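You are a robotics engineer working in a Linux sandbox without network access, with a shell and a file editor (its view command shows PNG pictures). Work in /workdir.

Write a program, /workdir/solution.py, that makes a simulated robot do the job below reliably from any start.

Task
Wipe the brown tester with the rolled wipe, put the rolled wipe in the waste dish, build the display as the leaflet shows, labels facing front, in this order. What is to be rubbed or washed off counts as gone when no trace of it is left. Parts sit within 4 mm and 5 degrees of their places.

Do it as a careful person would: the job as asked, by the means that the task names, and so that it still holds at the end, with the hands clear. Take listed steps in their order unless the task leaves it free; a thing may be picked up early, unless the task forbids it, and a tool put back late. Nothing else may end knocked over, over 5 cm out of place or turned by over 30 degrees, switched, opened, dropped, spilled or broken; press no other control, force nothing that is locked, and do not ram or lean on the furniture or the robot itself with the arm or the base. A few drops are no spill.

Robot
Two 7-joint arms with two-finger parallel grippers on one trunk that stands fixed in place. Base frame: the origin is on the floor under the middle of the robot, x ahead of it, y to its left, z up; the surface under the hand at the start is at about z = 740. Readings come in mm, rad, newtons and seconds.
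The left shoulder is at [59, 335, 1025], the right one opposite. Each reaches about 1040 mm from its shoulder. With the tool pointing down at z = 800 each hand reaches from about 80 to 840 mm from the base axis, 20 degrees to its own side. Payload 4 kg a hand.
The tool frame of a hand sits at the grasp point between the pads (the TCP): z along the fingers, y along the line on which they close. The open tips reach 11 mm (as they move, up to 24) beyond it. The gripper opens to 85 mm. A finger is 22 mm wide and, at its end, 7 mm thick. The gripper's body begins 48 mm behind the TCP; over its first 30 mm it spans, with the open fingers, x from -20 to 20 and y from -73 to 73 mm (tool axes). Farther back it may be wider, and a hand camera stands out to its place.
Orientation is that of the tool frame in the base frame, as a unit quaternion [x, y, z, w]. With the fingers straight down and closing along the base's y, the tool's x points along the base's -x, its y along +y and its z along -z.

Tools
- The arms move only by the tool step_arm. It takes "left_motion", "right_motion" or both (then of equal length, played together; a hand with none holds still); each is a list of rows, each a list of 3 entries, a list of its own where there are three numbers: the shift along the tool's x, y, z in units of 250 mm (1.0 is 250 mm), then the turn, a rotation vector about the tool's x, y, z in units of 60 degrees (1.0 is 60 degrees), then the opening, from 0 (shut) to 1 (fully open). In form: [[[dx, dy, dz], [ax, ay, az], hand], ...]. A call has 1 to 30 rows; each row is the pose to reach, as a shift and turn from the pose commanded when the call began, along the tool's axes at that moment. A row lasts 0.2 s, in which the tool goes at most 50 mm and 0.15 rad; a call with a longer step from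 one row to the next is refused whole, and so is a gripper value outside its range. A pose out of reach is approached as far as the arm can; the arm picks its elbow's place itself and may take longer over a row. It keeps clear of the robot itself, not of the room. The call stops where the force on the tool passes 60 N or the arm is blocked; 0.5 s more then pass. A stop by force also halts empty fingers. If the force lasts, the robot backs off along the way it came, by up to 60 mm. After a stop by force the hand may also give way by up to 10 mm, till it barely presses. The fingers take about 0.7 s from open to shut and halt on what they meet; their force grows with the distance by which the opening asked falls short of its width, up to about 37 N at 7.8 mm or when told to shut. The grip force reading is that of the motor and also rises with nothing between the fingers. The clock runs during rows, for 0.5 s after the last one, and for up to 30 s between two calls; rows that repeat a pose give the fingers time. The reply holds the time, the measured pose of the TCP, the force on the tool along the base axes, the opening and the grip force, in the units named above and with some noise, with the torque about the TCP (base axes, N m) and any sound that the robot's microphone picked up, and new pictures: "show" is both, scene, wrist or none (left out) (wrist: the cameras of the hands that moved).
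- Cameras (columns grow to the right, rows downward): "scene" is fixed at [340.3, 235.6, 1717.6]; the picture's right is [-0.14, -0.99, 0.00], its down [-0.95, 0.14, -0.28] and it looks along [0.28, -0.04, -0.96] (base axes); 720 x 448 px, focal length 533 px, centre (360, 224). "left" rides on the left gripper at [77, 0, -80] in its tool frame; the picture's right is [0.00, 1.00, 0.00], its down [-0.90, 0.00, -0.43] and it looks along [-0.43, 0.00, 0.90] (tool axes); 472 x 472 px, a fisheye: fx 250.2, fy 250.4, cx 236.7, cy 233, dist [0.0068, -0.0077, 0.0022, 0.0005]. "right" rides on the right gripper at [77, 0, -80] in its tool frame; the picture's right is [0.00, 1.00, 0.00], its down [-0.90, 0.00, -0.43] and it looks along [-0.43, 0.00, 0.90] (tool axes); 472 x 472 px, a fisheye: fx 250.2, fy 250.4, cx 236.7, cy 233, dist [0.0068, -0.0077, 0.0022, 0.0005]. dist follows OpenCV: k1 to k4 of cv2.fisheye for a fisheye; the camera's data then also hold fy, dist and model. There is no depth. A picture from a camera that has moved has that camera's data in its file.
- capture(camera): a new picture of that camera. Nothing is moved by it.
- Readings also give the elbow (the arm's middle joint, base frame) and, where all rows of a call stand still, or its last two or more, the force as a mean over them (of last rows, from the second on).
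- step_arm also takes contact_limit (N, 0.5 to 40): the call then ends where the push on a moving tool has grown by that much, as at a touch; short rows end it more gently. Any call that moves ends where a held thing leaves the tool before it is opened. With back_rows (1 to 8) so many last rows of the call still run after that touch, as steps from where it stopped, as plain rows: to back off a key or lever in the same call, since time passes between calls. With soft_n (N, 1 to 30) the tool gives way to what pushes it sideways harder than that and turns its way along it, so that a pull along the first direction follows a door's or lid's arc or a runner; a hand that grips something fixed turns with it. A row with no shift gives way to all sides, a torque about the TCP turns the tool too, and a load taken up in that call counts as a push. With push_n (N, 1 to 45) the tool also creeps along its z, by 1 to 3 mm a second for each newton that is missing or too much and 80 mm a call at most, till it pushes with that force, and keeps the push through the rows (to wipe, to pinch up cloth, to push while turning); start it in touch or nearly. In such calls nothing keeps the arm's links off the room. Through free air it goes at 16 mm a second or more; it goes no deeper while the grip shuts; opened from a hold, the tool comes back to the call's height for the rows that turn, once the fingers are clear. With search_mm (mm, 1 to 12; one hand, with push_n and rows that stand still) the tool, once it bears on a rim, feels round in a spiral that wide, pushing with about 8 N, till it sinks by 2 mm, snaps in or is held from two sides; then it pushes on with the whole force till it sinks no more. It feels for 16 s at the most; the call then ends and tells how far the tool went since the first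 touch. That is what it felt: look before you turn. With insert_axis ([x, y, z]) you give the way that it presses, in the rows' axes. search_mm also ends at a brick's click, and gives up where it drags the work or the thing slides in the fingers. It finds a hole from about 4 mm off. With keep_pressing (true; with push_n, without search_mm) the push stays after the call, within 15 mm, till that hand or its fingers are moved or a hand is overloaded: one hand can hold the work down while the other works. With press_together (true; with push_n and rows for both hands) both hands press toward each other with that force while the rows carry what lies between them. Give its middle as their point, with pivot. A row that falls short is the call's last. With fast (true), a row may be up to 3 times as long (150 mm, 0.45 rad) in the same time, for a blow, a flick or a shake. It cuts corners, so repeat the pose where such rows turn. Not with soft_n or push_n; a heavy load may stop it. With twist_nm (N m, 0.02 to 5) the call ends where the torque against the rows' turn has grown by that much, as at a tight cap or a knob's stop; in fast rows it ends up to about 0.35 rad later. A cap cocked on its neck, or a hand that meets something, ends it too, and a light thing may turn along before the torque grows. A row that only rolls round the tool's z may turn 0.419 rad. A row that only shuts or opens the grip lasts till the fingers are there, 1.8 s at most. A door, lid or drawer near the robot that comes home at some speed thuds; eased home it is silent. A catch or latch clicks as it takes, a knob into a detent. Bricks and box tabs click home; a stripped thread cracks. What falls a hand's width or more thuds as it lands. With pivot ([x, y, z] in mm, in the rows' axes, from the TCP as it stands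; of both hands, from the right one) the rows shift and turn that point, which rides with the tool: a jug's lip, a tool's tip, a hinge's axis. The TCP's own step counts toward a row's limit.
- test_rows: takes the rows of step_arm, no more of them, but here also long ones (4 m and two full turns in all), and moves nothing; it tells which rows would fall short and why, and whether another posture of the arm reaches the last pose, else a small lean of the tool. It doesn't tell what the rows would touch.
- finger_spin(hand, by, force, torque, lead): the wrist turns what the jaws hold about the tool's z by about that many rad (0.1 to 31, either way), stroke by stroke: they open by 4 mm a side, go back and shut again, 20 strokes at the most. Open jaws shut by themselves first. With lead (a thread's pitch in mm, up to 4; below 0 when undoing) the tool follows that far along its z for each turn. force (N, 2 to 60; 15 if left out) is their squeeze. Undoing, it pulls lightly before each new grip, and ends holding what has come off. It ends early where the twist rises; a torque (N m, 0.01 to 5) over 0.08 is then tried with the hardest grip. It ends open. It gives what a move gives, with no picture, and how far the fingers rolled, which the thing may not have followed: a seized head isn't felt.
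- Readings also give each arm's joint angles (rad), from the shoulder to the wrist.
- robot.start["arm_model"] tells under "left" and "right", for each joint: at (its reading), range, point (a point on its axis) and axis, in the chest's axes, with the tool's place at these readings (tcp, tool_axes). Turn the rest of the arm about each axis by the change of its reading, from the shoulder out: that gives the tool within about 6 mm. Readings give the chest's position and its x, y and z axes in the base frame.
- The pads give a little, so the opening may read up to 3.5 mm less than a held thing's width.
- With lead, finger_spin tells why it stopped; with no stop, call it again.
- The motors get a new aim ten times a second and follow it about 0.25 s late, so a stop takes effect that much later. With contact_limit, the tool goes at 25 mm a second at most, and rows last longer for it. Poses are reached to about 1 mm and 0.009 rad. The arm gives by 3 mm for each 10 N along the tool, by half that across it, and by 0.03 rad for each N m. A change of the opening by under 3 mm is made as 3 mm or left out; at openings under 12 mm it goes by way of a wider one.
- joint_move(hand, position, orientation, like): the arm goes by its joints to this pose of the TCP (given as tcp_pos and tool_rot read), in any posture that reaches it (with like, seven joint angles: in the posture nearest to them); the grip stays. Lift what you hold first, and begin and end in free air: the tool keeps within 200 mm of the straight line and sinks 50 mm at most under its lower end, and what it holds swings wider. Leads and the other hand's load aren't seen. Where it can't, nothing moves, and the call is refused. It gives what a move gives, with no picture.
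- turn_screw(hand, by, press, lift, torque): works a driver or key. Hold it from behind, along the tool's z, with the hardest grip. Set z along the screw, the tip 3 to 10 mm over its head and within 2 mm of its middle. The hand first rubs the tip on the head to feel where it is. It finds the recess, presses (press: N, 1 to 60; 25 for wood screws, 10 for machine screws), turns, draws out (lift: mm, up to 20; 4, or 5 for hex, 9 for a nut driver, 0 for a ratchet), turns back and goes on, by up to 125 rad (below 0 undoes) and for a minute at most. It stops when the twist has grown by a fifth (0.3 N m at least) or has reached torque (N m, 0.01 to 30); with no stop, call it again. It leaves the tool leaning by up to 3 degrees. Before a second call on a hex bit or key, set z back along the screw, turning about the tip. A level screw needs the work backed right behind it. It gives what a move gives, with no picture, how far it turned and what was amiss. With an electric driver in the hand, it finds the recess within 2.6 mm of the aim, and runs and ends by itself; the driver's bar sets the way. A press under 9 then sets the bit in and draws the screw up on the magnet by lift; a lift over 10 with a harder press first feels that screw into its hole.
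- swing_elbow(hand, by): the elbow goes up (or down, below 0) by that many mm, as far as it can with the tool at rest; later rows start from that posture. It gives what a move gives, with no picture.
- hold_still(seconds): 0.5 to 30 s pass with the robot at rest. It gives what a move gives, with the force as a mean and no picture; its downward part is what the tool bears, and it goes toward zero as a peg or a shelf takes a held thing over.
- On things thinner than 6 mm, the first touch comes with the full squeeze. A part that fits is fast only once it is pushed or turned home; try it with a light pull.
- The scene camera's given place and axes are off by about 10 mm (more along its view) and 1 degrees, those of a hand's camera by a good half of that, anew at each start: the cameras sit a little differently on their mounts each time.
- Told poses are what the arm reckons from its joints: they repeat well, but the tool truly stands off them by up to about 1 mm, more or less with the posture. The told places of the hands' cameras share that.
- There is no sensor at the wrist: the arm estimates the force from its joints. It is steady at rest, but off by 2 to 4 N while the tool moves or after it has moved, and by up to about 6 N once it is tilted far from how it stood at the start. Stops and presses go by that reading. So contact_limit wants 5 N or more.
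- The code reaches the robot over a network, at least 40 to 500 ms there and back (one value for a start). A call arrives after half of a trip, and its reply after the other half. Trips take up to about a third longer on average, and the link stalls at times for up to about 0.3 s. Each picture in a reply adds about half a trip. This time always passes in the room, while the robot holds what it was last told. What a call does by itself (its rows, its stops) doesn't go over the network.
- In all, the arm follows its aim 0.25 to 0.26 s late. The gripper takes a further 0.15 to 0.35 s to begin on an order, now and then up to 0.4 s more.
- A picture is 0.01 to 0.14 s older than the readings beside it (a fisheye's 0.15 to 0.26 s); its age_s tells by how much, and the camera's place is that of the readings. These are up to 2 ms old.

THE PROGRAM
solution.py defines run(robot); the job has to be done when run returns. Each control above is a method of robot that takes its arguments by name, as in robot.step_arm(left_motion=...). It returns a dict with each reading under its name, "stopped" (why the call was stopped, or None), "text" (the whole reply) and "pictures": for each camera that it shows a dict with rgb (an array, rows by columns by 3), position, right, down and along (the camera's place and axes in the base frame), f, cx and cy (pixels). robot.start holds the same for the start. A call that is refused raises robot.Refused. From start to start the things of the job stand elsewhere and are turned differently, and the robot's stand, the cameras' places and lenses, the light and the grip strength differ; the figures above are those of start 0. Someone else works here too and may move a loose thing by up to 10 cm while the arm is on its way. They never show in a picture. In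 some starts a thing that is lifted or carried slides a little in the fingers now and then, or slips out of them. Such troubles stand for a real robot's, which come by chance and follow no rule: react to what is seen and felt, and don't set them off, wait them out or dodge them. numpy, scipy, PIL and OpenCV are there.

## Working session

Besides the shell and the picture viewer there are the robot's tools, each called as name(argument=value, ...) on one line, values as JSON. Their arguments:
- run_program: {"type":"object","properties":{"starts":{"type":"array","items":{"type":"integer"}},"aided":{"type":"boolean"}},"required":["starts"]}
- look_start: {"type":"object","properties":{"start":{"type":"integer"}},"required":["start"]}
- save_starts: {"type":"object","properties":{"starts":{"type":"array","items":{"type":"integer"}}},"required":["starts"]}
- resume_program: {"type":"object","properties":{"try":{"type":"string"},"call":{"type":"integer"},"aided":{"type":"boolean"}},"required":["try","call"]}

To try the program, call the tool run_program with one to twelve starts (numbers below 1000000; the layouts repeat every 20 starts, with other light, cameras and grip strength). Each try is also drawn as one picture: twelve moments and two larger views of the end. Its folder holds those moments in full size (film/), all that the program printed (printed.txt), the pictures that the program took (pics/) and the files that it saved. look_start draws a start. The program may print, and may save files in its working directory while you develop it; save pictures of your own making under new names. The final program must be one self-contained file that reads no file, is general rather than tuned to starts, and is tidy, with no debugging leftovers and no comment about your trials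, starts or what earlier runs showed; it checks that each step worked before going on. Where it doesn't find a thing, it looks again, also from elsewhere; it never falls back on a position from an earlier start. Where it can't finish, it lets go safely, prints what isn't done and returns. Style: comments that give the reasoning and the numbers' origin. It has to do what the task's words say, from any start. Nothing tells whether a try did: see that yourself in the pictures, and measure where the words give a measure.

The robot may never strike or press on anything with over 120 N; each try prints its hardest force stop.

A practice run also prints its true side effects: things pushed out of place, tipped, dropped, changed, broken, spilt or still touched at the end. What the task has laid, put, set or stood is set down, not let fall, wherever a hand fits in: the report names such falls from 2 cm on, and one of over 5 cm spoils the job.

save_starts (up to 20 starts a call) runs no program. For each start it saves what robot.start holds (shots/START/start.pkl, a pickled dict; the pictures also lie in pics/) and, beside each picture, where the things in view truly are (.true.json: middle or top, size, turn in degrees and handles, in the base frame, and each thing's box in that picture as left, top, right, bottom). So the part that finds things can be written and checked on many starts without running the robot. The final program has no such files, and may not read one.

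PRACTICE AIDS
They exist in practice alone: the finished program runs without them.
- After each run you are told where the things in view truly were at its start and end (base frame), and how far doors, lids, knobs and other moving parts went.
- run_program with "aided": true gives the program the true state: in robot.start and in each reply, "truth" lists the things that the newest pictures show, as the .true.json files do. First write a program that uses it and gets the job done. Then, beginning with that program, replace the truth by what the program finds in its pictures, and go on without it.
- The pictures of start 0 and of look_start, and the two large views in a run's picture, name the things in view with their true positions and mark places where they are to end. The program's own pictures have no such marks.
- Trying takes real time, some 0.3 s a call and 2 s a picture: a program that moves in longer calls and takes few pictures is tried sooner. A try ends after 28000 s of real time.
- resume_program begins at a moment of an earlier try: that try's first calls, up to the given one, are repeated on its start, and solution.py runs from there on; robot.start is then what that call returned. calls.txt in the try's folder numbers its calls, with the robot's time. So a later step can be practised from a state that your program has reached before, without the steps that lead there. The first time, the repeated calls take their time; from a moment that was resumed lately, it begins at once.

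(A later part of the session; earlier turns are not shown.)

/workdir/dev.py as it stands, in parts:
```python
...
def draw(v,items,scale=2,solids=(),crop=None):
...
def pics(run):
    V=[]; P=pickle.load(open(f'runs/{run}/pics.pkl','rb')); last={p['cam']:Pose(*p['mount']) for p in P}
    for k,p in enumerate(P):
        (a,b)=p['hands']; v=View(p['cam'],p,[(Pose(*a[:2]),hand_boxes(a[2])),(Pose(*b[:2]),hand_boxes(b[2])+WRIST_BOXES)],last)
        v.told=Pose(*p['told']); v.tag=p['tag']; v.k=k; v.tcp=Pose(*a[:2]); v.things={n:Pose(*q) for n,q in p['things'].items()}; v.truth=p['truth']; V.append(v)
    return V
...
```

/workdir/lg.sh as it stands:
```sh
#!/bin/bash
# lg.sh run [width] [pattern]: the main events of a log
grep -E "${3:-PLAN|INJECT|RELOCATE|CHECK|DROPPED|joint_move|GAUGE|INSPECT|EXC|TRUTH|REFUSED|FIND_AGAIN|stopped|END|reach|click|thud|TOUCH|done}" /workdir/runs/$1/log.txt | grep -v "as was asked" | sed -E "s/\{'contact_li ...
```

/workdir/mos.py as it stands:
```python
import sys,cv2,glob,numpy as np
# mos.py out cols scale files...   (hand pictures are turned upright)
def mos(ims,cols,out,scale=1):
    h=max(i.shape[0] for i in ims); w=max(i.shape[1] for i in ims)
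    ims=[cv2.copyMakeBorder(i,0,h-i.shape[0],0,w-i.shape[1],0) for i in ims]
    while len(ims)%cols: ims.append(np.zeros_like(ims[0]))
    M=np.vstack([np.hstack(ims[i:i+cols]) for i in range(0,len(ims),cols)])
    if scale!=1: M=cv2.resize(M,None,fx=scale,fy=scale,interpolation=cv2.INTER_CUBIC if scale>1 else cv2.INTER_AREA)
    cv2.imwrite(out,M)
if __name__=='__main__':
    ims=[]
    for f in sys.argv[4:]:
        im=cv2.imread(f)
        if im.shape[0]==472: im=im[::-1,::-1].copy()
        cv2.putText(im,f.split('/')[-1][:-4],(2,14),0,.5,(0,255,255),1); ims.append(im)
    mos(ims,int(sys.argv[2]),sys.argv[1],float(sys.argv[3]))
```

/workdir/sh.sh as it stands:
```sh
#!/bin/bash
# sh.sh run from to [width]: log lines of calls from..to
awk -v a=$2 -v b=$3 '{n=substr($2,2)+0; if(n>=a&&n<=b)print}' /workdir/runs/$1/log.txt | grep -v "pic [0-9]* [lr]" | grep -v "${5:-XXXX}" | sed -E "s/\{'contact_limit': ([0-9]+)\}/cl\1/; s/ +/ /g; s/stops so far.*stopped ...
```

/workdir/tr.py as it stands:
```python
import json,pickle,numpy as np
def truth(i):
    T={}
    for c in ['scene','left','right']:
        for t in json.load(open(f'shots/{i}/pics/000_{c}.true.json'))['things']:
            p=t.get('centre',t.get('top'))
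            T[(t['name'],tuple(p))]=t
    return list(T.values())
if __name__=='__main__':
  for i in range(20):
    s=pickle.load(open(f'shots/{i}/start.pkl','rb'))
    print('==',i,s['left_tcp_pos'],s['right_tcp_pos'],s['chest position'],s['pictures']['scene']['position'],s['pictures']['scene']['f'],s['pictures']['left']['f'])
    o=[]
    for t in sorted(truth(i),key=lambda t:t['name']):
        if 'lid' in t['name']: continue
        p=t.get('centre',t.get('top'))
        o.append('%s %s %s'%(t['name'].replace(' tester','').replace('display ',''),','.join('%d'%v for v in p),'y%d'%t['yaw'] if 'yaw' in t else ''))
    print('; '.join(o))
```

run_program(starts=[61,62,64,65,66], aided=true)

```text
start 61: the program ran to its end; ended at 710 s after 247 calls; force stops 0; side effects: none; picture: runs/025_start61/film.png
truly, at the start (base frame, mm): rolled wipe middle [506.0, -200.0, 757.0], its own corners [[500.0, -148.0, 764.0], [498.0, -168.0, 761.0], [514.0, -170.0, 750.0], [515.0, -144.0, 752.0]], 11% lying open; brown tester middle [549.0, -64.0, 801.0], turned -93.0 degrees; display dish top [531.0, 456.0, 752.0], turned -83.0 degrees; side cheek middle [669.0, 549.0, 810.0], turned -83.0 degrees; side cheek middle [633.0, 454.0, 810.0], turned -83.0 degrees; header card middle [721.0, 511.0, 805.0], turned -83.0 degrees; front rail middle [581.0, 492.0, 764.0], turned -83.0 degrees; pink tester middle [700.0, -219.0, 816.0], turned -95.0 degrees; teal tester middle [697.0, -40.0, 816.0], turned 93.0 degrees; orange tester middle [674.0, -135.0, 816.0], turned -81.0 degrees; grey tester middle [600.0, -221.0, 801.0], turned -76.0 degrees; brown tester's flip lid middle [549.0, -64.0, 858.0], turned to -0.0 degrees (shut 0.0, open 150.0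); grey tester's flip lid middle [599.0, -221.0, 858.0], turned to -0.0 degrees (shut 0.0, open 150.0); orange tester's flip lid middle [673.0, -136.0, 887.0], turned to -0.0 degrees (shut 0.0, open 150.0); pink tester's flip lid middle [699.0, -219.0, 887.0], turned to -0.0 degrees (shut 0.0, open 150.0); teal tester's flip lid middle [697.0, -40.0, 887.0], turned to -0.0 degrees (shut 0.0, open 150.0)
truly, at the end (base frame, mm): rolled wipe middle [506.0, -200.0, 757.0], its own corners [[500.0, -148.0, 764.0], [498.0, -168.0, 761.0], [514.0, -170.0, 750.0], [515.0, -144.0, 752.0]], 11% lying open; brown tester middle [549.0, -64.0, 801.0], turned -93.0 degrees; display dish top [531.0, 456.0, 752.0], turned -83.0 degrees; side cheek middle [508.0, 281.0, 755.0], turned 20.0 degrees; side cheek middle [633.0, 454.0, 810.0], turned -83.0 degrees; header card middle [721.0, 511.0, 805.0], turned -83.0 degrees; front rail middle [581.0, 492.0, 764.0], turned -83.0 degrees; pink tester middle [700.0, -219.0, 816.0], turned -95.0 degrees; teal tester middle [697.0, -40.0, 816.0], turned 93.0 degrees; orange tester middle [674.0, -135.0, 816.0], turned -81.0 degrees; grey tester middle [600.0, -221.0, 801.0], turned -76.0 degrees; waste dish middle [531.0, 456.0, 762.0], turned -83.0 degrees; parts board middle [616.0, 497.0, 751.0], turned -83.0 degrees; grey tester's flip lid middle [599.0, -221.0, 858.0], turned to -0.0 degrees (shut 0.0, open 150.0); pink tester's flip lid middle [699.0, -219.0, 887.0], turned to -0.0 degrees (shut 0.0, open 150.0)
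truly, parts that move: brown tester's flip lid turns from 0 (shut) to 150 (open) degrees: -0 at the start, -0 to -0 on the way, -0 at the end; grey tester's flip lid turns from 0 (shut) to 150 (open) degrees: -0 at the start, -0 to -0 on the way, -0 at the end; orange tester's flip lid turns from 0 (shut) to 150 (open) degrees: -0 at the start, -0 to -0 on the way, -0 at the end; pink tester's flip lid turns from 0 (shut) to 150 (open) degrees: -0 at the start, -0 to -0 on the way, -0 at the end; teal tester's flip lid turns from 0 (shut) to 150 (open) degrees: -0 at the start, -0 to -0 on the way, -0 at the end
Stopped: the first cheek can't be found. Not done: set the first cheek in the display; set the second cheek in the display; set the header in the display; set the rail in the display; set the pink in the display; set the teal in the display; set the orange in the display; set the brown in the display; set the grey in the display; check the display.

start 62: the program ran to its end; ended at 383 s after 169 calls; force stops 0; side effects: none; picture: runs/025_start62/film.png
truly, at the start (base frame, mm): rolled wipe middle [565.0, -316.0, 757.0], its own corners [[562.0, -263.0, 764.0], [558.0, -284.0, 762.0], [574.0, -286.0, 750.0], [575.0, -261.0, 752.0]], 11% lying open; brown tester middle [613.0, -182.0, 801.0], turned -95.0 degrees; display dish top [564.0, 314.0, 752.0], turned -75.0 degrees; side cheek middle [689.0, 424.0, 810.0], turned -75.0 degrees; side cheek middle [665.0, 325.0, 810.0], turned -75.0 degrees; header card middle [745.0, 392.0, 805.0], turned -75.0 degrees; front rail middle [608.0, 356.0, 764.0], turned -75.0 degrees; pink tester middle [765.0, -357.0, 816.0], turned -154.0 degrees; teal tester middle [753.0, -173.0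, 816.0], turned -76.0 degrees; orange tester middle [735.0, -258.0, 816.0], turned -83.0 degrees; grey tester middle [657.0, -340.0, 801.0], turned -78.0 degrees; brown tester's flip lid middle [612.0, -181.0, 858.0], turned to -0.0 degrees (shut 0.0, open 150.0); grey tester's flip lid middle [657.0, -340.0, 858.0], turned to -0.0 degrees (shut 0.0, open 150.0); waste dish middle [564.0, 314.0, 762.0], turned -75.0 degrees; display base middle [625.0, 20.0, 763.0], turned -90.0 degrees; orange tester's flip lid middle [734.0, -258.0, 887.0], turned to -0.0 degrees (shut 0.0, open 150.0)
truly, at the end (base frame, mm): rolled wipe middle [565.0, -316.0, 757.0], its own corners [[563.0, -264.0, 764.0], [559.0, -284.0, 762.0], [574.0, -286.0, 749.0], [575.0, -261.0, 752.0]], 11% lying open; brown tester middle [615.0, -184.0, 801.0], turned -98.0 degrees; display dish top [563.0, 314.0, 752.0], turned -75.0 degrees; side cheek middle [626.0, -88.0, 811.0], turned 0.0 degrees; side cheek middle [625.0, 128.0, 811.0], turned 0.0 degrees; header card middle [678.0, 20.0, 896.0], turned -90.0 degrees; front rail middle [574.0, 21.0, 782.0], turned -90.0 degrees; pink tester middle [527.0, -68.0, 756.0], turned -179.0 degrees; teal tester middle [753.0, -173.0, 816.0], turned -76.0 degrees; orange tester middle [735.0, -258.0, 816.0], turned -83.0 degrees; grey tester middle [657.0, -340.0, 801.0], turned -78.0 degrees; grey tester's flip lid middle [657.0, -341.0, 858.0], turned to -0.0 degrees (shut 0.0, open 150.0); waste dish middle [563.0, 314.0, 762.0], turned -75.0 degrees; parts board middle [643.0, 365.0, 751.0], turned -75.0 degrees; brown tester's flip lid middle [615.0, -184.0, 858.0], turned to -0.0 degrees (shut 0.0, open 150.0); orange tester's flip lid middle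 [734.0, -258.0, 887.0], turned to -0.0 degrees (shut 0.0, open 150.0)
truly, parts that move: brown tester's flip lid turns from 0 (shut) to 150 (open) degrees: -0 at the start, -0 to -0 on the way, -0 at the end; grey tester's flip lid turns from 0 (shut) to 150 (open) degrees: -0 at the start, -0 to -0 on the way, -0 at the end; orange tester's flip lid turns from 0 (shut) to 150 (open) degrees: -0 at the start, -0 to -0 on the way, -0 at the end; pink tester's flip lid turns from 0 (shut) to 150 (open) degrees: -0 at the start, -0 to -0 on the way, -0 at the end; teal tester's flip lid turns from 0 (shut) to 150 (open) degrees: -0 at the start, -0 to -0 on the way, -0 at the end
Stopped: no grip takes the pink to its place. Not done: set the pink in the display; set the teal in the display; set the orange in the display; set the brown in the display; set the grey in the display; check the display.

start 64: the program ran to its end; ended at 710 s after 285 calls; force stops 0; side effects: none; picture: runs/025_start64/film.png
truly, at the start (base frame, mm): rolled wipe middle [550.0, -322.0, 757.0], its own corners [[550.0, -270.0, 764.0], [545.0, -290.0, 762.0], [560.0, -293.0, 749.0], [562.0, -268.0, 752.0]], 11% lying open; brown tester middle [603.0, -208.0, 801.0], turned -50.0 degrees; display dish top [557.0, 302.0, 752.0], turned -88.0 degrees; side cheek middle [703.0, 381.0, 810.0], turned -88.0 degrees; side cheek middle [658.0, 290.0, 810.0], turned -88.0 degrees; header card middle [751.0, 337.0, 805.0], turned -88.0 degrees; front rail middle [610.0, 333.0, 764.0], turned -88.0 degrees; pink tester middle [741.0, -356.0, 816.0], turned -99.0 degrees; teal tester middle [743.0, -186.0, 816.0], turned -78.0 degrees; orange tester middle [722.0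, -271.0, 816.0], turned -85.0 degrees; grey tester middle [641.0, -350.0, 801.0], turned -80.0 degrees; display base middle [625.0, 20.0, 763.0], turned -90.0 degrees; waste dish middle [557.0, 302.0, 762.0], turned -88.0 degrees; brown tester's flip lid middle [603.0, -208.0, 858.0], turned to -0.0 degrees (shut 0.0, open 150.0); parts board middle [646.0, 334.0, 751.0], turned -88.0 degrees; grey tester's flip lid middle [641.0, -350.0, 858.0], turned to -0.0 degrees (shut 0.0, open 150.0)
truly, at the end (base frame, mm): rolled wipe middle [548.0, -354.0, 756.0], its own corners [[546.0, -302.0, 753.0], [541.0, -321.0, 753.0], [563.0, -324.0, 751.0], [567.0, -300.0, 753.0]], 13% lying open; brown tester middle [530.0, -285.0, 763.0], turned -56.0 degrees; display dish top [557.0, 302.0, 752.0], turned -88.0 degrees; side cheek middle [625.0, -88.0, 811.0], turned 0.0 degrees; side cheek middle [625.0, 128.0, 811.0], turned 0.0 degrees; header card middle [677.0, 21.0, 896.0], turned -90.0 degrees; front rail middle [573.0, 19.0, 782.0], turned -90.0 degrees; pink tester middle [648.0, 85.0, 847.0], turned -89.0 degrees; teal tester middle [648.0, 20.0, 847.0], turned -90.0 degrees; orange tester middle [648.0, -45.0, 847.0], turned -89.0 degrees; grey tester middle [641.0, -350.0, 801.0], turned -80.0 degrees; grey tester's flip lid middle [641.0, -350.0, 858.0], turned to -0.0 degrees (shut 0.0, open 150.0); brown tester's flip lid middle [483.0, -318.0, 760.0], turned to -0.0 degrees (shut 0.0, open 150.0); waste dish middle [557.0, 302.0, 762.0], turned -88.0 degrees; parts board middle [646.0, 334.0, 751.0], turned -88.0 degrees; parts board middle [647.0, -270.0, 744.0], turned -90.0 degrees
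truly, parts that move: brown tester's flip lid turns from 0 (shut) to 150 (open) degrees: -0 at the start, -0 to -0 on the way, -0 at the end; grey tester's flip lid turns from 0 (shut) to 150 (open) degrees: -0 at the start, -0 to -0 on the way, -0 at the end; orange tester's flip lid turns from 0 (shut) to 150 (open) degrees: -0 at the start, -0 to -0 on the way, -0 at the end; pink tester's flip lid turns from 0 (shut) to 150 (open) degrees: -0 at the start, -0 to -0 on the way, -0 at the end; teal tester's flip lid turns from 0 (shut) to 150 (open) degrees: -0 at the start, -0 to -0 on the way, -0 at the end
Stopped: the right arm has no free way to [ 487. -316.  822.]. Not done: set the brown in the display; set the grey in the display; check the display.

start 65: the program ran to its end; ended at 458 s after 170 calls; force stops 0; side effects: none; picture: runs/025_start65/film.png
truly, at the start (base frame, mm): rolled wipe middle [561.0, -118.0, 757.0], its own corners [[565.0, -65.0, 764.0], [558.0, -85.0, 762.0], [573.0, -89.0, 749.0], [577.0, -64.0, 752.0]], 11% lying open; brown tester middle [624.0, 10.0, 801.0], turned -102.0 degrees; display dish top [530.0, 479.0, 752.0], turned -91.0 degrees; side cheek middle [680.0, 551.0, 810.0], turned -91.0 degrees; side cheek middle [630.0, 462.0, 810.0], turned -91.0 degrees; header card middle [725.0, 505.0, 805.0], turned -91.0 degrees; front rail middle [584.0, 508.0, 764.0], turned -91.0 degrees; pink tester middle [748.0, -168.0, 816.0], turned -104.0 degrees; teal tester middle [764.0, 2.0, 816.0], turned -83.0 degrees; orange tester middle [723.0, -91.0, 816.0], turned -167.0 degrees; grey tester middle [649.0, -153.0, 801.0], turned -85.0 degrees; waste dish middle [530.0, 479.0, 762.0],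 turned -91.0 degrees
truly, at the end (base frame, mm): rolled wipe middle [561.0, -118.0, 757.0], its own corners [[565.0, -65.0, 764.0], [558.0, -85.0, 762.0], [573.0, -89.0, 749.0], [577.0, -64.0, 752.0]], 11% lying open; brown tester middle [624.0, -2.0, 801.0], turned -107.0 degrees; display dish top [529.0, 478.0, 752.0], turned -91.0 degrees; side cheek middle [626.0, 113.0, 811.0], turned 0.0 degrees; side cheek middle [624.0, 329.0, 811.0], turned 0.0 degrees; header card middle [677.0, 221.0, 896.0], turned -90.0 degrees; front rail middle [573.0, 221.0, 782.0], turned -90.0 degrees; pink tester middle [687.0, 43.0, 764.0], turned 74.0 degrees; teal tester middle [845.0, -91.0, 756.0], turned -153.0 degrees; orange tester middle [723.0, -91.0, 816.0], turned -167.0 degrees; grey tester middle [649.0, -153.0, 801.0], turned -85.0 degrees; waste dish middle [529.0, 478.0, 762.0], turned -91.0 degrees; parts board middle [620.0, 507.0, 751.0], turned -91.0 degrees; display base middle [625.0, 220.0, 763.0], turned -90.0 degrees; grey tester's flip lid middle [648.0, -153.0, 858.0], turned to -0.0 degrees (shut 0.0, open 150.0)
truly, parts that move: grey tester's flip lid turns from 0 (shut) to 150 (open) degrees: -0 at the start, -0 to -0 on the way, -0 at the end; pink tester's flip lid turns from 0 (shut) to 150 (open) degrees: -0 at the start, -0 to -0 on the way, -0 at the end; orange tester's flip lid turns from 0 (shut) to 150 (open) degrees: -0 at the start, -0 to -0 on the way, -0 at the end; brown tester's flip lid turns from 0 (shut) to 150 (open) degrees: -0 at the start, -0 to -0 on the way, -0 at the end; teal tester's flip lid turns from 0 (shut) to 150 (open) degrees: -0 at the start, -0 to -0 on the way, -0 at the end
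Stopped: no grip takes the pink to its place. Not done: set the pink in the display; set the teal in the display; set the orange in the display; set the brown in the display; set the grey in the display; check the display.

start 66: the program ran to its end; ended at 701 s after 271 calls; force stops 0; side effects: none; picture: runs/025_start66/film.png
truly, at the start (base frame, mm): rolled wipe middle [524.0, -355.0, 757.0], its own corners [[518.0, -303.0, 764.0], [516.0, -324.0, 762.0], [530.0, -325.0, 749.0], [530.0, -300.0, 752.0]], 11% lying open; brown tester middle [575.0, -203.0, 801.0], turned 71.0 degrees; display dish top [549.0, 306.0, 752.0], turned -103.0 degrees; side cheek middle [711.0, 345.0, 810.0], turned -103.0 degrees; side cheek middle [644.0, 268.0, 810.0], turned -103.0 degrees; header card middle [746.0, 290.0, 805.0], turned -103.0 degrees; front rail middle [609.0, 323.0, 764.0], turned -103.0 degrees; pink tester middle [718.0, -368.0, 816.0], turned -93.0 degrees; teal tester middle [701.0, -199.0, 816.0], turned -72.0 degrees; orange tester middle [678.0, -281.0, 816.0], turned -8.0 degrees; grey tester middle [618.0, -373.0, 801.0], turned -74.0 degrees; grey tester's flip lid middle [617.0, -373.0, 858.0], turned to -0.0 degrees (shut 0.0, open 150.0); orange tester's flip lid middle [678.0, -282.0, 887.0], turned to -0.0 degrees (shut 0.0, open 150.0); brown tester's flip lid middle [575.0, -203.0, 858.0], turned to -0.0 degrees (shut 0.0, open 150.0); pink tester's flip lid middle [717.0, -368.0, 887.0], turned to -0.0 degrees (shut 0.0, open 150.0); teal tester's flip lid middle [700.0, -199.0, 887.0], turned to -0.0 degrees (shut 0.0, open 150.0)
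truly, at the end (base frame, mm): rolled wipe middle [524.0, -355.0, 757.0], its own corners [[518.0, -303.0, 764.0], [516.0, -324.0, 762.0], [530.0, -325.0, 749.0], [530.0, -300.0, 752.0]], 11% lying open; brown tester middle [575.0, -203.0, 801.0], turned 71.0 degrees; display dish top [549.0, 306.0, 752.0], turned -103.0 degrees; side cheek middle [629.0, -77.0, 811.0], turned 1.0 degrees; side cheek middle [577.0, 139.0, 822.0], turned 0.0 degrees; header card middle [746.0, 290.0, 805.0], turned -103.0 degrees; front rail middle [608.0, 323.0, 764.0], turned -103.0 degrees; pink tester middle [718.0, -368.0, 816.0], turned -93.0 degrees; teal tester middle [701.0, -199.0, 816.0], turned -72.0 degrees; orange tester middle [678.0, -281.0, 816.0], turned -8.0 degrees; grey tester middle [618.0, -373.0, 801.0], turned -74.0 degrees; grey tester's flip lid middle [617.0, -373.0, 858.0], turned to -0.0 degrees (shut 0.0, open 150.0); pink tester's flip lid middle [717.0, -368.0, 887.0], turned to -0.0 degrees (shut 0.0, open 150.0); waste dish middle [549.0, 306.0, 762.0], turned -103.0 degrees; orange tester's flip lid middle [678.0, -282.0, 887.0], turned to -0.0 degrees (shut 0.0, open 150.0); brown tester's flip lid middle [575.0, -203.0, 858.0], turned to -0.0 degrees (shut 0.0, open 150.0)
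truly, parts that move: grey tester's flip lid turns from 0 (shut) to 150 (open) degrees: -0 at the start, -0 to -0 on the way, -0 at the end; orange tester's flip lid turns from 0 (shut) to 150 (open) degrees: -0 at the start, -0 to -0 on the way, -0 at the end; brown tester's flip lid turns from 0 (shut) to 150 (open) degrees: -0 at the start, -0 to -0 on the way, -0 at the end; pink tester's flip lid turns from 0 (shut) to 150 (open) degrees: -0 at the start, -0 to -0 on the way, -0 at the end; teal tester's flip lid turns from 0 (shut) to 150 (open) degrees: -0 at the start, -0 to -0 on the way, -0 at the end
Stopped: the second cheek can't be found. Not done: set the second cheek in the display; set the header in the display; set the rail in the display; set the pink in the display; set the teal in the display; set the orange in the display; set the brown in the display; set the grey in the display; check the display.
```

```bash
cd /workdir; ./lg.sh 025_start61 170 | head -8; ./sh.sh 025_start61 47 56 200 "FIT.*anchored" | head -24; echo; ./lg.sh 025_start66 170 | head -24
```

```text
#3 insist/survey joint_move L0 [ 450.1 519.5 1010.4] o85.3 F[-0.8 1.2 -0.6] q[-1.1 0.5 -1. 1.5 0.5 1.3 -1.5] 
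#6 insist/survey joint_move R0 [ 450.1 -520.6 1010.1] o85.3 F[ 0.3 -0.9 -1.4] q[-1.1 0.5 -1. 1.5 0.5 1.3 -1.4] 
#43 PUT_ASIDE done
#43 PLAN first cheek left tilt 0 width 6 -> (625.8 62.8 749.3 y0.1 t0.0)
#52 DROPPED first cheek carry/place/travel/play [array([586.1, 293.8, 977.4]), array([ 450.2, -520.1, 1010.3])]
#52 EXC in install Dropped the first cheek is not where it was
#59 RELOCATE first cheek 115 False (563.7 310.0 748.0 y-35.6 t0.0)
#72 RELOCATE first cheek 200 False (563.7 310.0 748.0 y-35.6 t0.0)
#47 grasp/move cl12 L4 [672.9 522.1 851.8] o15.6 F[0.1 1.5 -0.2] q[-0.7 1.3 -1.4 0.9 1.2 1.6 1.2] 
#48 FIT grasp/refit CHEEK [19] sup 0.64 n 114 (669.1 549.8 748.4 y-82.6 t0.2) d [-0. -0.2 -0. 0.1 -0. -0. ]
#49 settle/move L2 [672.9 521.9 851.9] o15.6 F[0. 1.5 -0.2] q[-0.7 1.3 -1.4 0.9 1.2 1.6 1.2] 
#50 grasp/set_opening L1 [672.7 521.8 851.8] o6.0 F[-0.5 0.9 0.5] q[-0.7 1.3 -1.4 0.9 1.2 1.6 1.2] 
#51 pick/move L5 [672.1 521.6 897.3] o6.0 F[-0.5 1.2 0.2] q[-0.7 1.2 -1.4 0.9 1.2 1.7 1.3] 
#52 DROPPED first cheek carry/place/travel/play [array([586.1, 293.8, 977.4]), array([450.2, -520.1, 1010.3])]
#52 EXC in install Dropped the first cheek is not where it was
#53 recover/set_opening L1 [585.9 294.1 977.3] o29.9 F[-0.7 2.4 0.6] q[-0.5 0.9 -1.4 1.3 0.9 1.6 -0.1] 
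#54 look/travel L12 [455.2 449.6 935.8] o85.3 F[0.1 1.8 -1.1] q[-1.5 1.3 -1.7 1.8 0.8 1.2 0.2] 
#56 look/travel L16 [475.2 390.9 986.7] o85.3 F[0.5 1.9 -1.3] q[-1.2 0.9 -1.9 2.1 1.2 1.2 0.6] 

#3 insist/survey joint_move L0 [ 449.5 520.3 1009.8] o85.2 F[-0.3 1.5 -1. ] q[-1.1 0.5 -1. 1.5 0.5 1.3 -1.5] 
#5 insist/survey joint_move R0 [ 450.2 -520.4 1009.8] o85.2 F[-0.5 0.1 0.6] q[-1.1 0.5 -1. 1.5 0.5 1.3 -1.5] 
#42 PUT_ASIDE done
#42 PLAN first cheek left tilt 12 width 6 -> (625.1 -87.2 749.3 y-0.1 t0.0)
#54 GAUGE first cheek pic 20 sup 0.68 slide [-0.5 0.8 -0.4 0.2 0. 0. ]
#61 INSPECT first cheek True off [-0.5 -0.7 0.2 -0. -0.1 -0.2]
#61 INSTALL first cheek done
#61 PLAN second cheek left tilt 0 width 6 -> (625.3 128.8 749.3 y-0.1 t0.0)
#72 DROPPED second cheek carry/place/travel/play [array([653.1, 129. , 893. ]), array([ 451. , -520.5, 1010.7])]
#72 EXC in install Dropped the second cheek is not where it was
#73 TRUTH display base [625.0, 20.0, 763.0] -90.0 -> [627.0, 25.0, 763.0] -89.0 tilt 0
#80 RELOCATE second cheek 115 False (624.7 129.3 748.0 y-0.1 t0.0)
#92 RELOCATE second cheek 200 False (624.7 129.3 748.0 y-0.1 t0.0)
#105 RELOCATE second cheek 330 False (624.7 129.3 748.0 y-0.1 t0.0)
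#118 EXC in find_again Trouble the second cheek can't be found
#118 EXC in recover Trouble the second cheek can't be found
#118 RECOVER done
#118 PLAN second cheek left tilt 0 width 6 -> (625.3 128.8 749.3 y-0.1 t0.0)
#123 EXC in install Moved the second cheek is not where it was
#130 RELOCATE second cheek 115 False (624.7 130.5 748.0 y-2.6 t0.3)
#142 RELOCATE second cheek 200 False (624.7 130.5 748.0 y-2.6 t0.3)
#155 RELOCATE second cheek 330 False (624.7 130.5 748.0 y-2.6 t0.3)
#168 EXC in find_again Trouble the second cheek can't be found
#168 EXC in recover Trouble the second cheek can't be found
```

```bash
cd /workdir && sed -n '1,400p' runs/025_start61/calls.txt | sed -n 50,53p | cut -c1-400; sed -n 70,73p runs/025_start66/calls.txt | cut -c1-400; ./sh.sh 025_start66 66 73 200; ./sh.sh 024_start66 66 76 200 FIT;  ./sh.sh 024_start61 51 53 200 FIT; cat > t50.py <<'E'
from dev import *
ims=[]
for run in ('025_start61','025_start66'):
    V=pics(run); W=[v for v in V if 'look_around' in v.tag][:3]
    ims.append(np.hstack([cv2.resize(draw(w,[],1),None,fx=.9,fy=.9) for w in W]))
cv2.imwrite('v/a.png',np.vstack(ims))
E
python3 t50.py
```

```text
50 142.9 s step_arm
51 144.7 s step_arm
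52 149.1 s step_arm
53 150.7 s step_arm
70 173.9 s step_arm
71 175.6 s step_arm
72 179.6 s step_arm
73 181.1 s step_arm
#66 FIT grasp/refit CHEEK [25] sup 0.70 n 162 (644.6 268.6 747.8 y-103.3 t0.1) d [-0. 0.3 -0. -0. -0. 0. ]
#67 settle/move L2 [637. 241.4 850.7] o16.0 F[0.2 1.7 0.4] q[-0.4 1.2 -1.4 1.2 1.2 1.5 1. ] 
#68 settle/move L2 [638.6 241.3 851.8] o16.0 F[0.6 1.7 0.1] q[-0.3 1.2 -1.4 1.2 1.2 1.5 1. ] 
#69 settle/move L2 [638. 242.2 852. ] o16.0 F[-0.4 1.4 0. ] q[-0.3 1.2 -1.4 1.2 1.2 1.5 1. ] 
#70 grasp/set_opening L1 [638.1 242.2 852. ] o6.0 F[-0.3 1.4 0. ] q[-0.3 1.2 -1.4 1.2 1.2 1.5 1. ] 
#71 pick/move L5 [637.6 241.6 896.6] o6.0 F[0.2 1.3 -1.2] q[-0.3 1.2 -1.4 1.2 1.1 1.6 1. ] 
#72 DROPPED second cheek carry/place/travel/play [array([653.1, 129. , 893. ]), array([451. , -520.5, 1010.7])]
#72 EXC in install Dropped the second cheek is not where it was
#73 recover/set_opening L1 [652.5 127.3 893.2] o30.4 F[-0.6 -1.1 0. ] q[-0. 1.1 -1.1 0.9 0.9 1.5 -0.8] 
#73 TRUTH display base [625.0, 20.0, 763.0] -90.0 -> [627.0, 25.0, 763.0] -89.0 tilt 0
#66 grasp/move cl12 L4 [638.5 241.3 851.8] o16.0 F[-0.1 1.9 0.7] q[-0.3 1.2 -1.4 1.2 1.2 1.5 1. ] 
#68 settle/move L2 [638. 242. 852.1] o16.0 F[0. 1.3 0.8] q[-0.3 1.2 -1.4 1.2 1.2 1.5 1. ] 
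#69 settle/move L2 [638. 242. 851.9] o16.0 F[0. 1.4 0.8] q[-0.3 1.2 -1.4 1.2 1.2 1.5 1. ] 
#70 settle/move L2 [637.1 241. 851.9] o16.0 F[0.4 1.2 0.5] q[-0.3 1.2 -1.4 1.2 1.2 1.5 1. ] 
#71 grasp/set_opening L1 [637.6 241.1 852.3] o6.0 F[0.6 1.2 0.9] q[-0.3 1.2 -1.4 1.2 1.2 1.5 1. ] 
#72 pick/move L5 [637.2 241.2 897. ] o6.0 F[-0.4 1.6 -1.6] q[-0.3 1.2 -1.4 1.2 1.1 1.6 1. ] 
#73 place/travel L19 [652.7 129. 894.4] o6.0 F[-0.5 1.2 -0.3] q[-0. 1.1 -1.1 1. 0.9 1.5 -0.8] 
#74 look/travel R27 [634. 26. 1010.1] o85.2 F[-1.9 0.5 3.2] q[-0.3 1.1 -1.3 1.2 0.2 0.9 -2. ] 
#76 GAUGE second cheek pic 26 slide [-0.6 0.6 0.6 0.2 -0.2 0.7]
#51 pick/move L5 [672.7 522.4 897.4] o6.0 F[-1.7 0.8 -0.8] q[-0.7 1.2 -1.4 0.9 1.2 1.7 1.3] 
#52 place/travel L30 [653.6 62.6 913.9] o6.0 F[-0.4 0.2 -0.5] q[0.1 1.1 -1.1 0.8 0.9 1.6 -0.8] 
#53 place/travel L2 [653.6 63.2 893.4] o6.0 F[-1.8 0.4 -1.4] q[0.1 1.1 -1.1 0.8 0.9 1.5 -0.8] 
```

View /workdir/v/a.png

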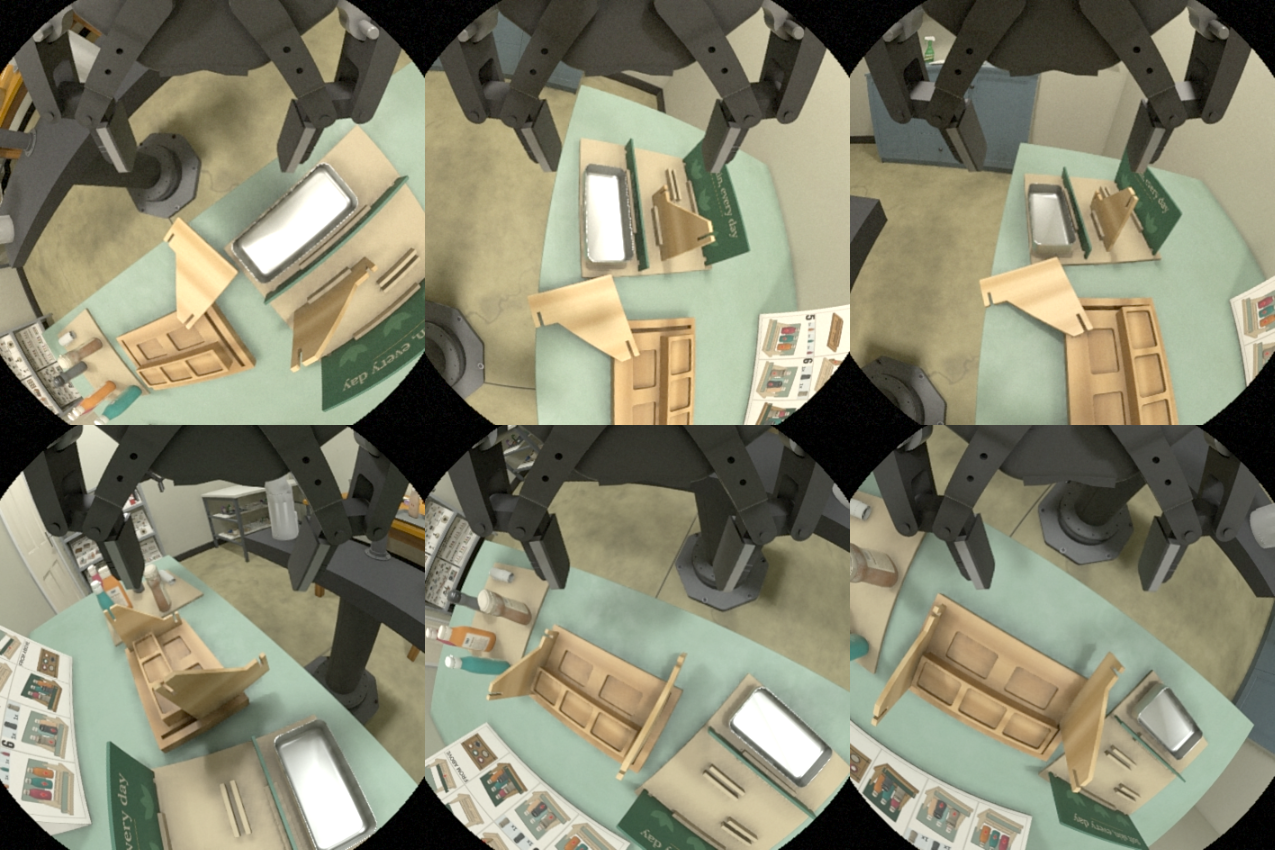

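```bash
cd /workdir && for s in 62 64 65; do echo == $s; ./lg.sh 025_start$s 150 "PLAN|INJECT|RELOCATE|DROPPED|GAUGE|EXC|stopped|INSPECT" | sed -n '/INJECT/,$p' | awk '!s[substr($0,index($0," "))]++' | head -32; done; for s in 62 64 65; do ./lg.sh 025_start$s 150 "GAUGE (header|rail)|INSPECT (header|rail)"; done
```

```text
== 62
#158 INJECT pink [ 592. -143.8 1060.7]
#160 DROPPED pink carry/place/set_opening/play [array([ 450.1, 520. , 1009.5]), array([ 584.8, -120.7, 1059.7])]
#160 EXC in install Dropped the pink is not where it was
#167 RELOCATE pink 115 True (528.1 -136.3 754.7 y0.8 t91.0)
#167 EXC in plan Trouble no grip takes the pink to its place
#167 EXC in install Trouble no grip takes the pink to its place
== 64
#216 INJECT orange [ 611.6 -179.4 1025.7]
#218 DROPPED orange carry/place/set_opening/play [array([ 451. , 519.9, 1009.1]), array([ 593.5, -164.4, 1026.5])]
#218 EXC in install Dropped the orange is not where it was
#225 RELOCATE orange 115 True (658.7 -143.2 764.2 y-64.5 t91.0)
#225 RELOCATE brown 115 True (575.6 -256.7 763.5 y123.6 t92.3)
#225 PLAN orange right tilt 58 width 50 -> (604.4 -207.1 747.9 y60.0 t0.0)
#238 GAUGE orange pic 68 sup 0.81 slide [-0.8 -0.4 -3.3 -1. 1.3 -0.3]
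#258 PLAN orange right tilt 12 width 29 -> (649.9 -43.2 779.0 y-90.0 t0.0)
#273 GAUGE orange pic 75 sup 0.73 slide [ 0.6 -0.4 1. 0.1 -0.5 0.5]
#280 INSPECT orange True off [ 1.5 0.9 0.3 1.3 -0.2 -1.4]
#280 PLAN brown right tilt 12 width 55 -> (604.4 -207.1 747.9 y0.0 t0.0)
#283 EXC in install NoWay the right arm has no free way to [ 487. -316. 822.]
== 65
#159 INJECT pink [ 585. 126.2 1058.7]
#161 DROPPED pink carry/place/set_opening/play [array([ 584.3, 150.9, 1059. ]), array([ 448.5, -519.5, 1008.9])]
#161 EXC in install Dropped the pink is not where it was
#168 RELOCATE pink 115 True (621.2 61.6 766.1 y-106.4 t92.1)
#168 RELOCATE brown 115 True (624.2 -1.8 747.7 y-106.5 t0.0)
#168 EXC in plan Trouble no grip takes the pink to its place
#168 EXC in install Trouble no grip takes the pink to its place
#100 GAUGE header pic 32 sup 0.84 slide [ 0.5 -0.4 1.3 -0.3 0.4 -0.1]
#110 GAUGE header pic 34 sup 0.80 slide [ 0.4 -0.1 1.2 -0.2 0.6 -0.2]
#115 INSPECT header True off [ 0.3 0.8 0.7 0.2 -0. 0. ]
#131 GAUGE rail pic 40 sup 0.69 slide [ 0.6 -0.1 -0.1 0. 0.3 -0. ]
#139 GAUGE rail pic 42 sup 0.57 slide [ 0.6 -0.1 0.7 -0.1 0.2 -0. ]
#144 INSPECT rail True off [-0.2 0.4 -1.9 0. -0.2 -0.2]
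#102 GAUGE header pic 32 sup 0.72 slide [-0.4 0.1 0.4 -0.2 0.4 -0.1]
#109 GAUGE header pic 34 sup 0.71 slide [ 0.8 0.5 -0.2 -0.6 0.2 -0.2]
#114 INSPECT header True off [-0.9 -0.7 0.5 -0. -0.1 -0.2]
#130 GAUGE rail pic 40 sup 0.69 slide [ 0.7 0.3 0.5 0.1 -0.2 -0. ]
#139 GAUGE rail pic 42 sup 0.55 slide [ 0.8 0.6 1.2 0.2 -0.3 -0. ]
#144 INSPECT rail True off [ 0.6 0.1 -1.9 -0.3 -0.7 0.1]
#99 GAUGE header pic 32 sup 0.79 slide [-1.4 0.2 1.4 -0.1 0. -0. ]
#107 GAUGE header pic 34 sup 0.74 slide [ 0.2 -0. 1.2 -0.3 -0.1 -0.1]
#112 INSPECT header True off [-0.6 0.5 0.9 0.2 -0.1 -0.2]
#129 GAUGE rail pic 40 sup 0.71 slide [ 0. -0.1 0.8 0. -0.1 -0. ]
#140 GAUGE rail pic 42 sup 0.56 slide [ 0.1 0.2 0.5 0.1 -0. -0. ]
#145 INSPECT rail True off [ 0.3 0.9 -0.9 -0.3 -0.1 0.1]
```

```bash
cd /workdir; ls; wc -l src/*; cat mk.sh ed.py
```

```text
__pycache__
ba.py
crop.py
dev.py
dry.py
dryw.py
ed.py
exp.py
exp_wipe.py
fake.py
geo.py
kin.py
lg.sh
lib0.py
lib1.py
mk.sh
mos.py
pics
runs
sh.sh
shots
solution.py
src
src_020
src_023
start0
t1.py
t10.py
t11.py
t12.py
t13.py
t14.py
t15.py
t16.py
t17.py
t18.py
t19.py
t2.py
t20.py
t21.py
t22.py
t23.py
t24.py
t25.py
t26.py
t27.py
t28.py
t29.py
t3.py
t30.py
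t31.py
t32.py
t33.py
t34.py
t35.py
t36.py
t37.py
t38.py
t39.py
t4.py
t40.py
t41.py
t42.py
t43.py
t44.py
t45.py
t46.py
t47.py
t48.py
t49.py
t5.py
t50.py
t6.py
t7.py
t8.py
t9.py
tr.py
v
  138 src/a_geometry.py
  174 src/b_shapes.py
  247 src/c_vision.py
  340 src/d_motion.py
  278 src/e_finder.py
  283 src/f_job.py
  244 src/g_wipe.py
   18 src/h_run.py
   15 src/y_drop.txt
   10 src/y_fake.txt
    3 src/y_noasm.txt
    2 src/y_nowipe.txt
   79 src/z_debug.py
 1831 total
#!/bin/bash
# mk.sh [final] : joins src into solution.py
cd /workdir; if [ "$1" = final ]; then cat src/[a-h]_*.py > solution.py; else cat src/[a-h]_*.py src/z_debug.py $@ > solution.py; fi; python3 -m py_compile solution.py && wc -l solution.py
def sub(f,a,b):
    f='/workdir/src/'+f; s=open(f).read(); assert s.count(a)==1,(f,a,s.count(a)); open(f,'w').write(s.replace(a,b))
def cut(f,a,b,new):
    f='/workdir/src/'+f; s=open(f).read(); i=s.index(a); j=s.index(b,i) if b else len(s); open(f,'w').write(s[:i]+new+s[j:])
```

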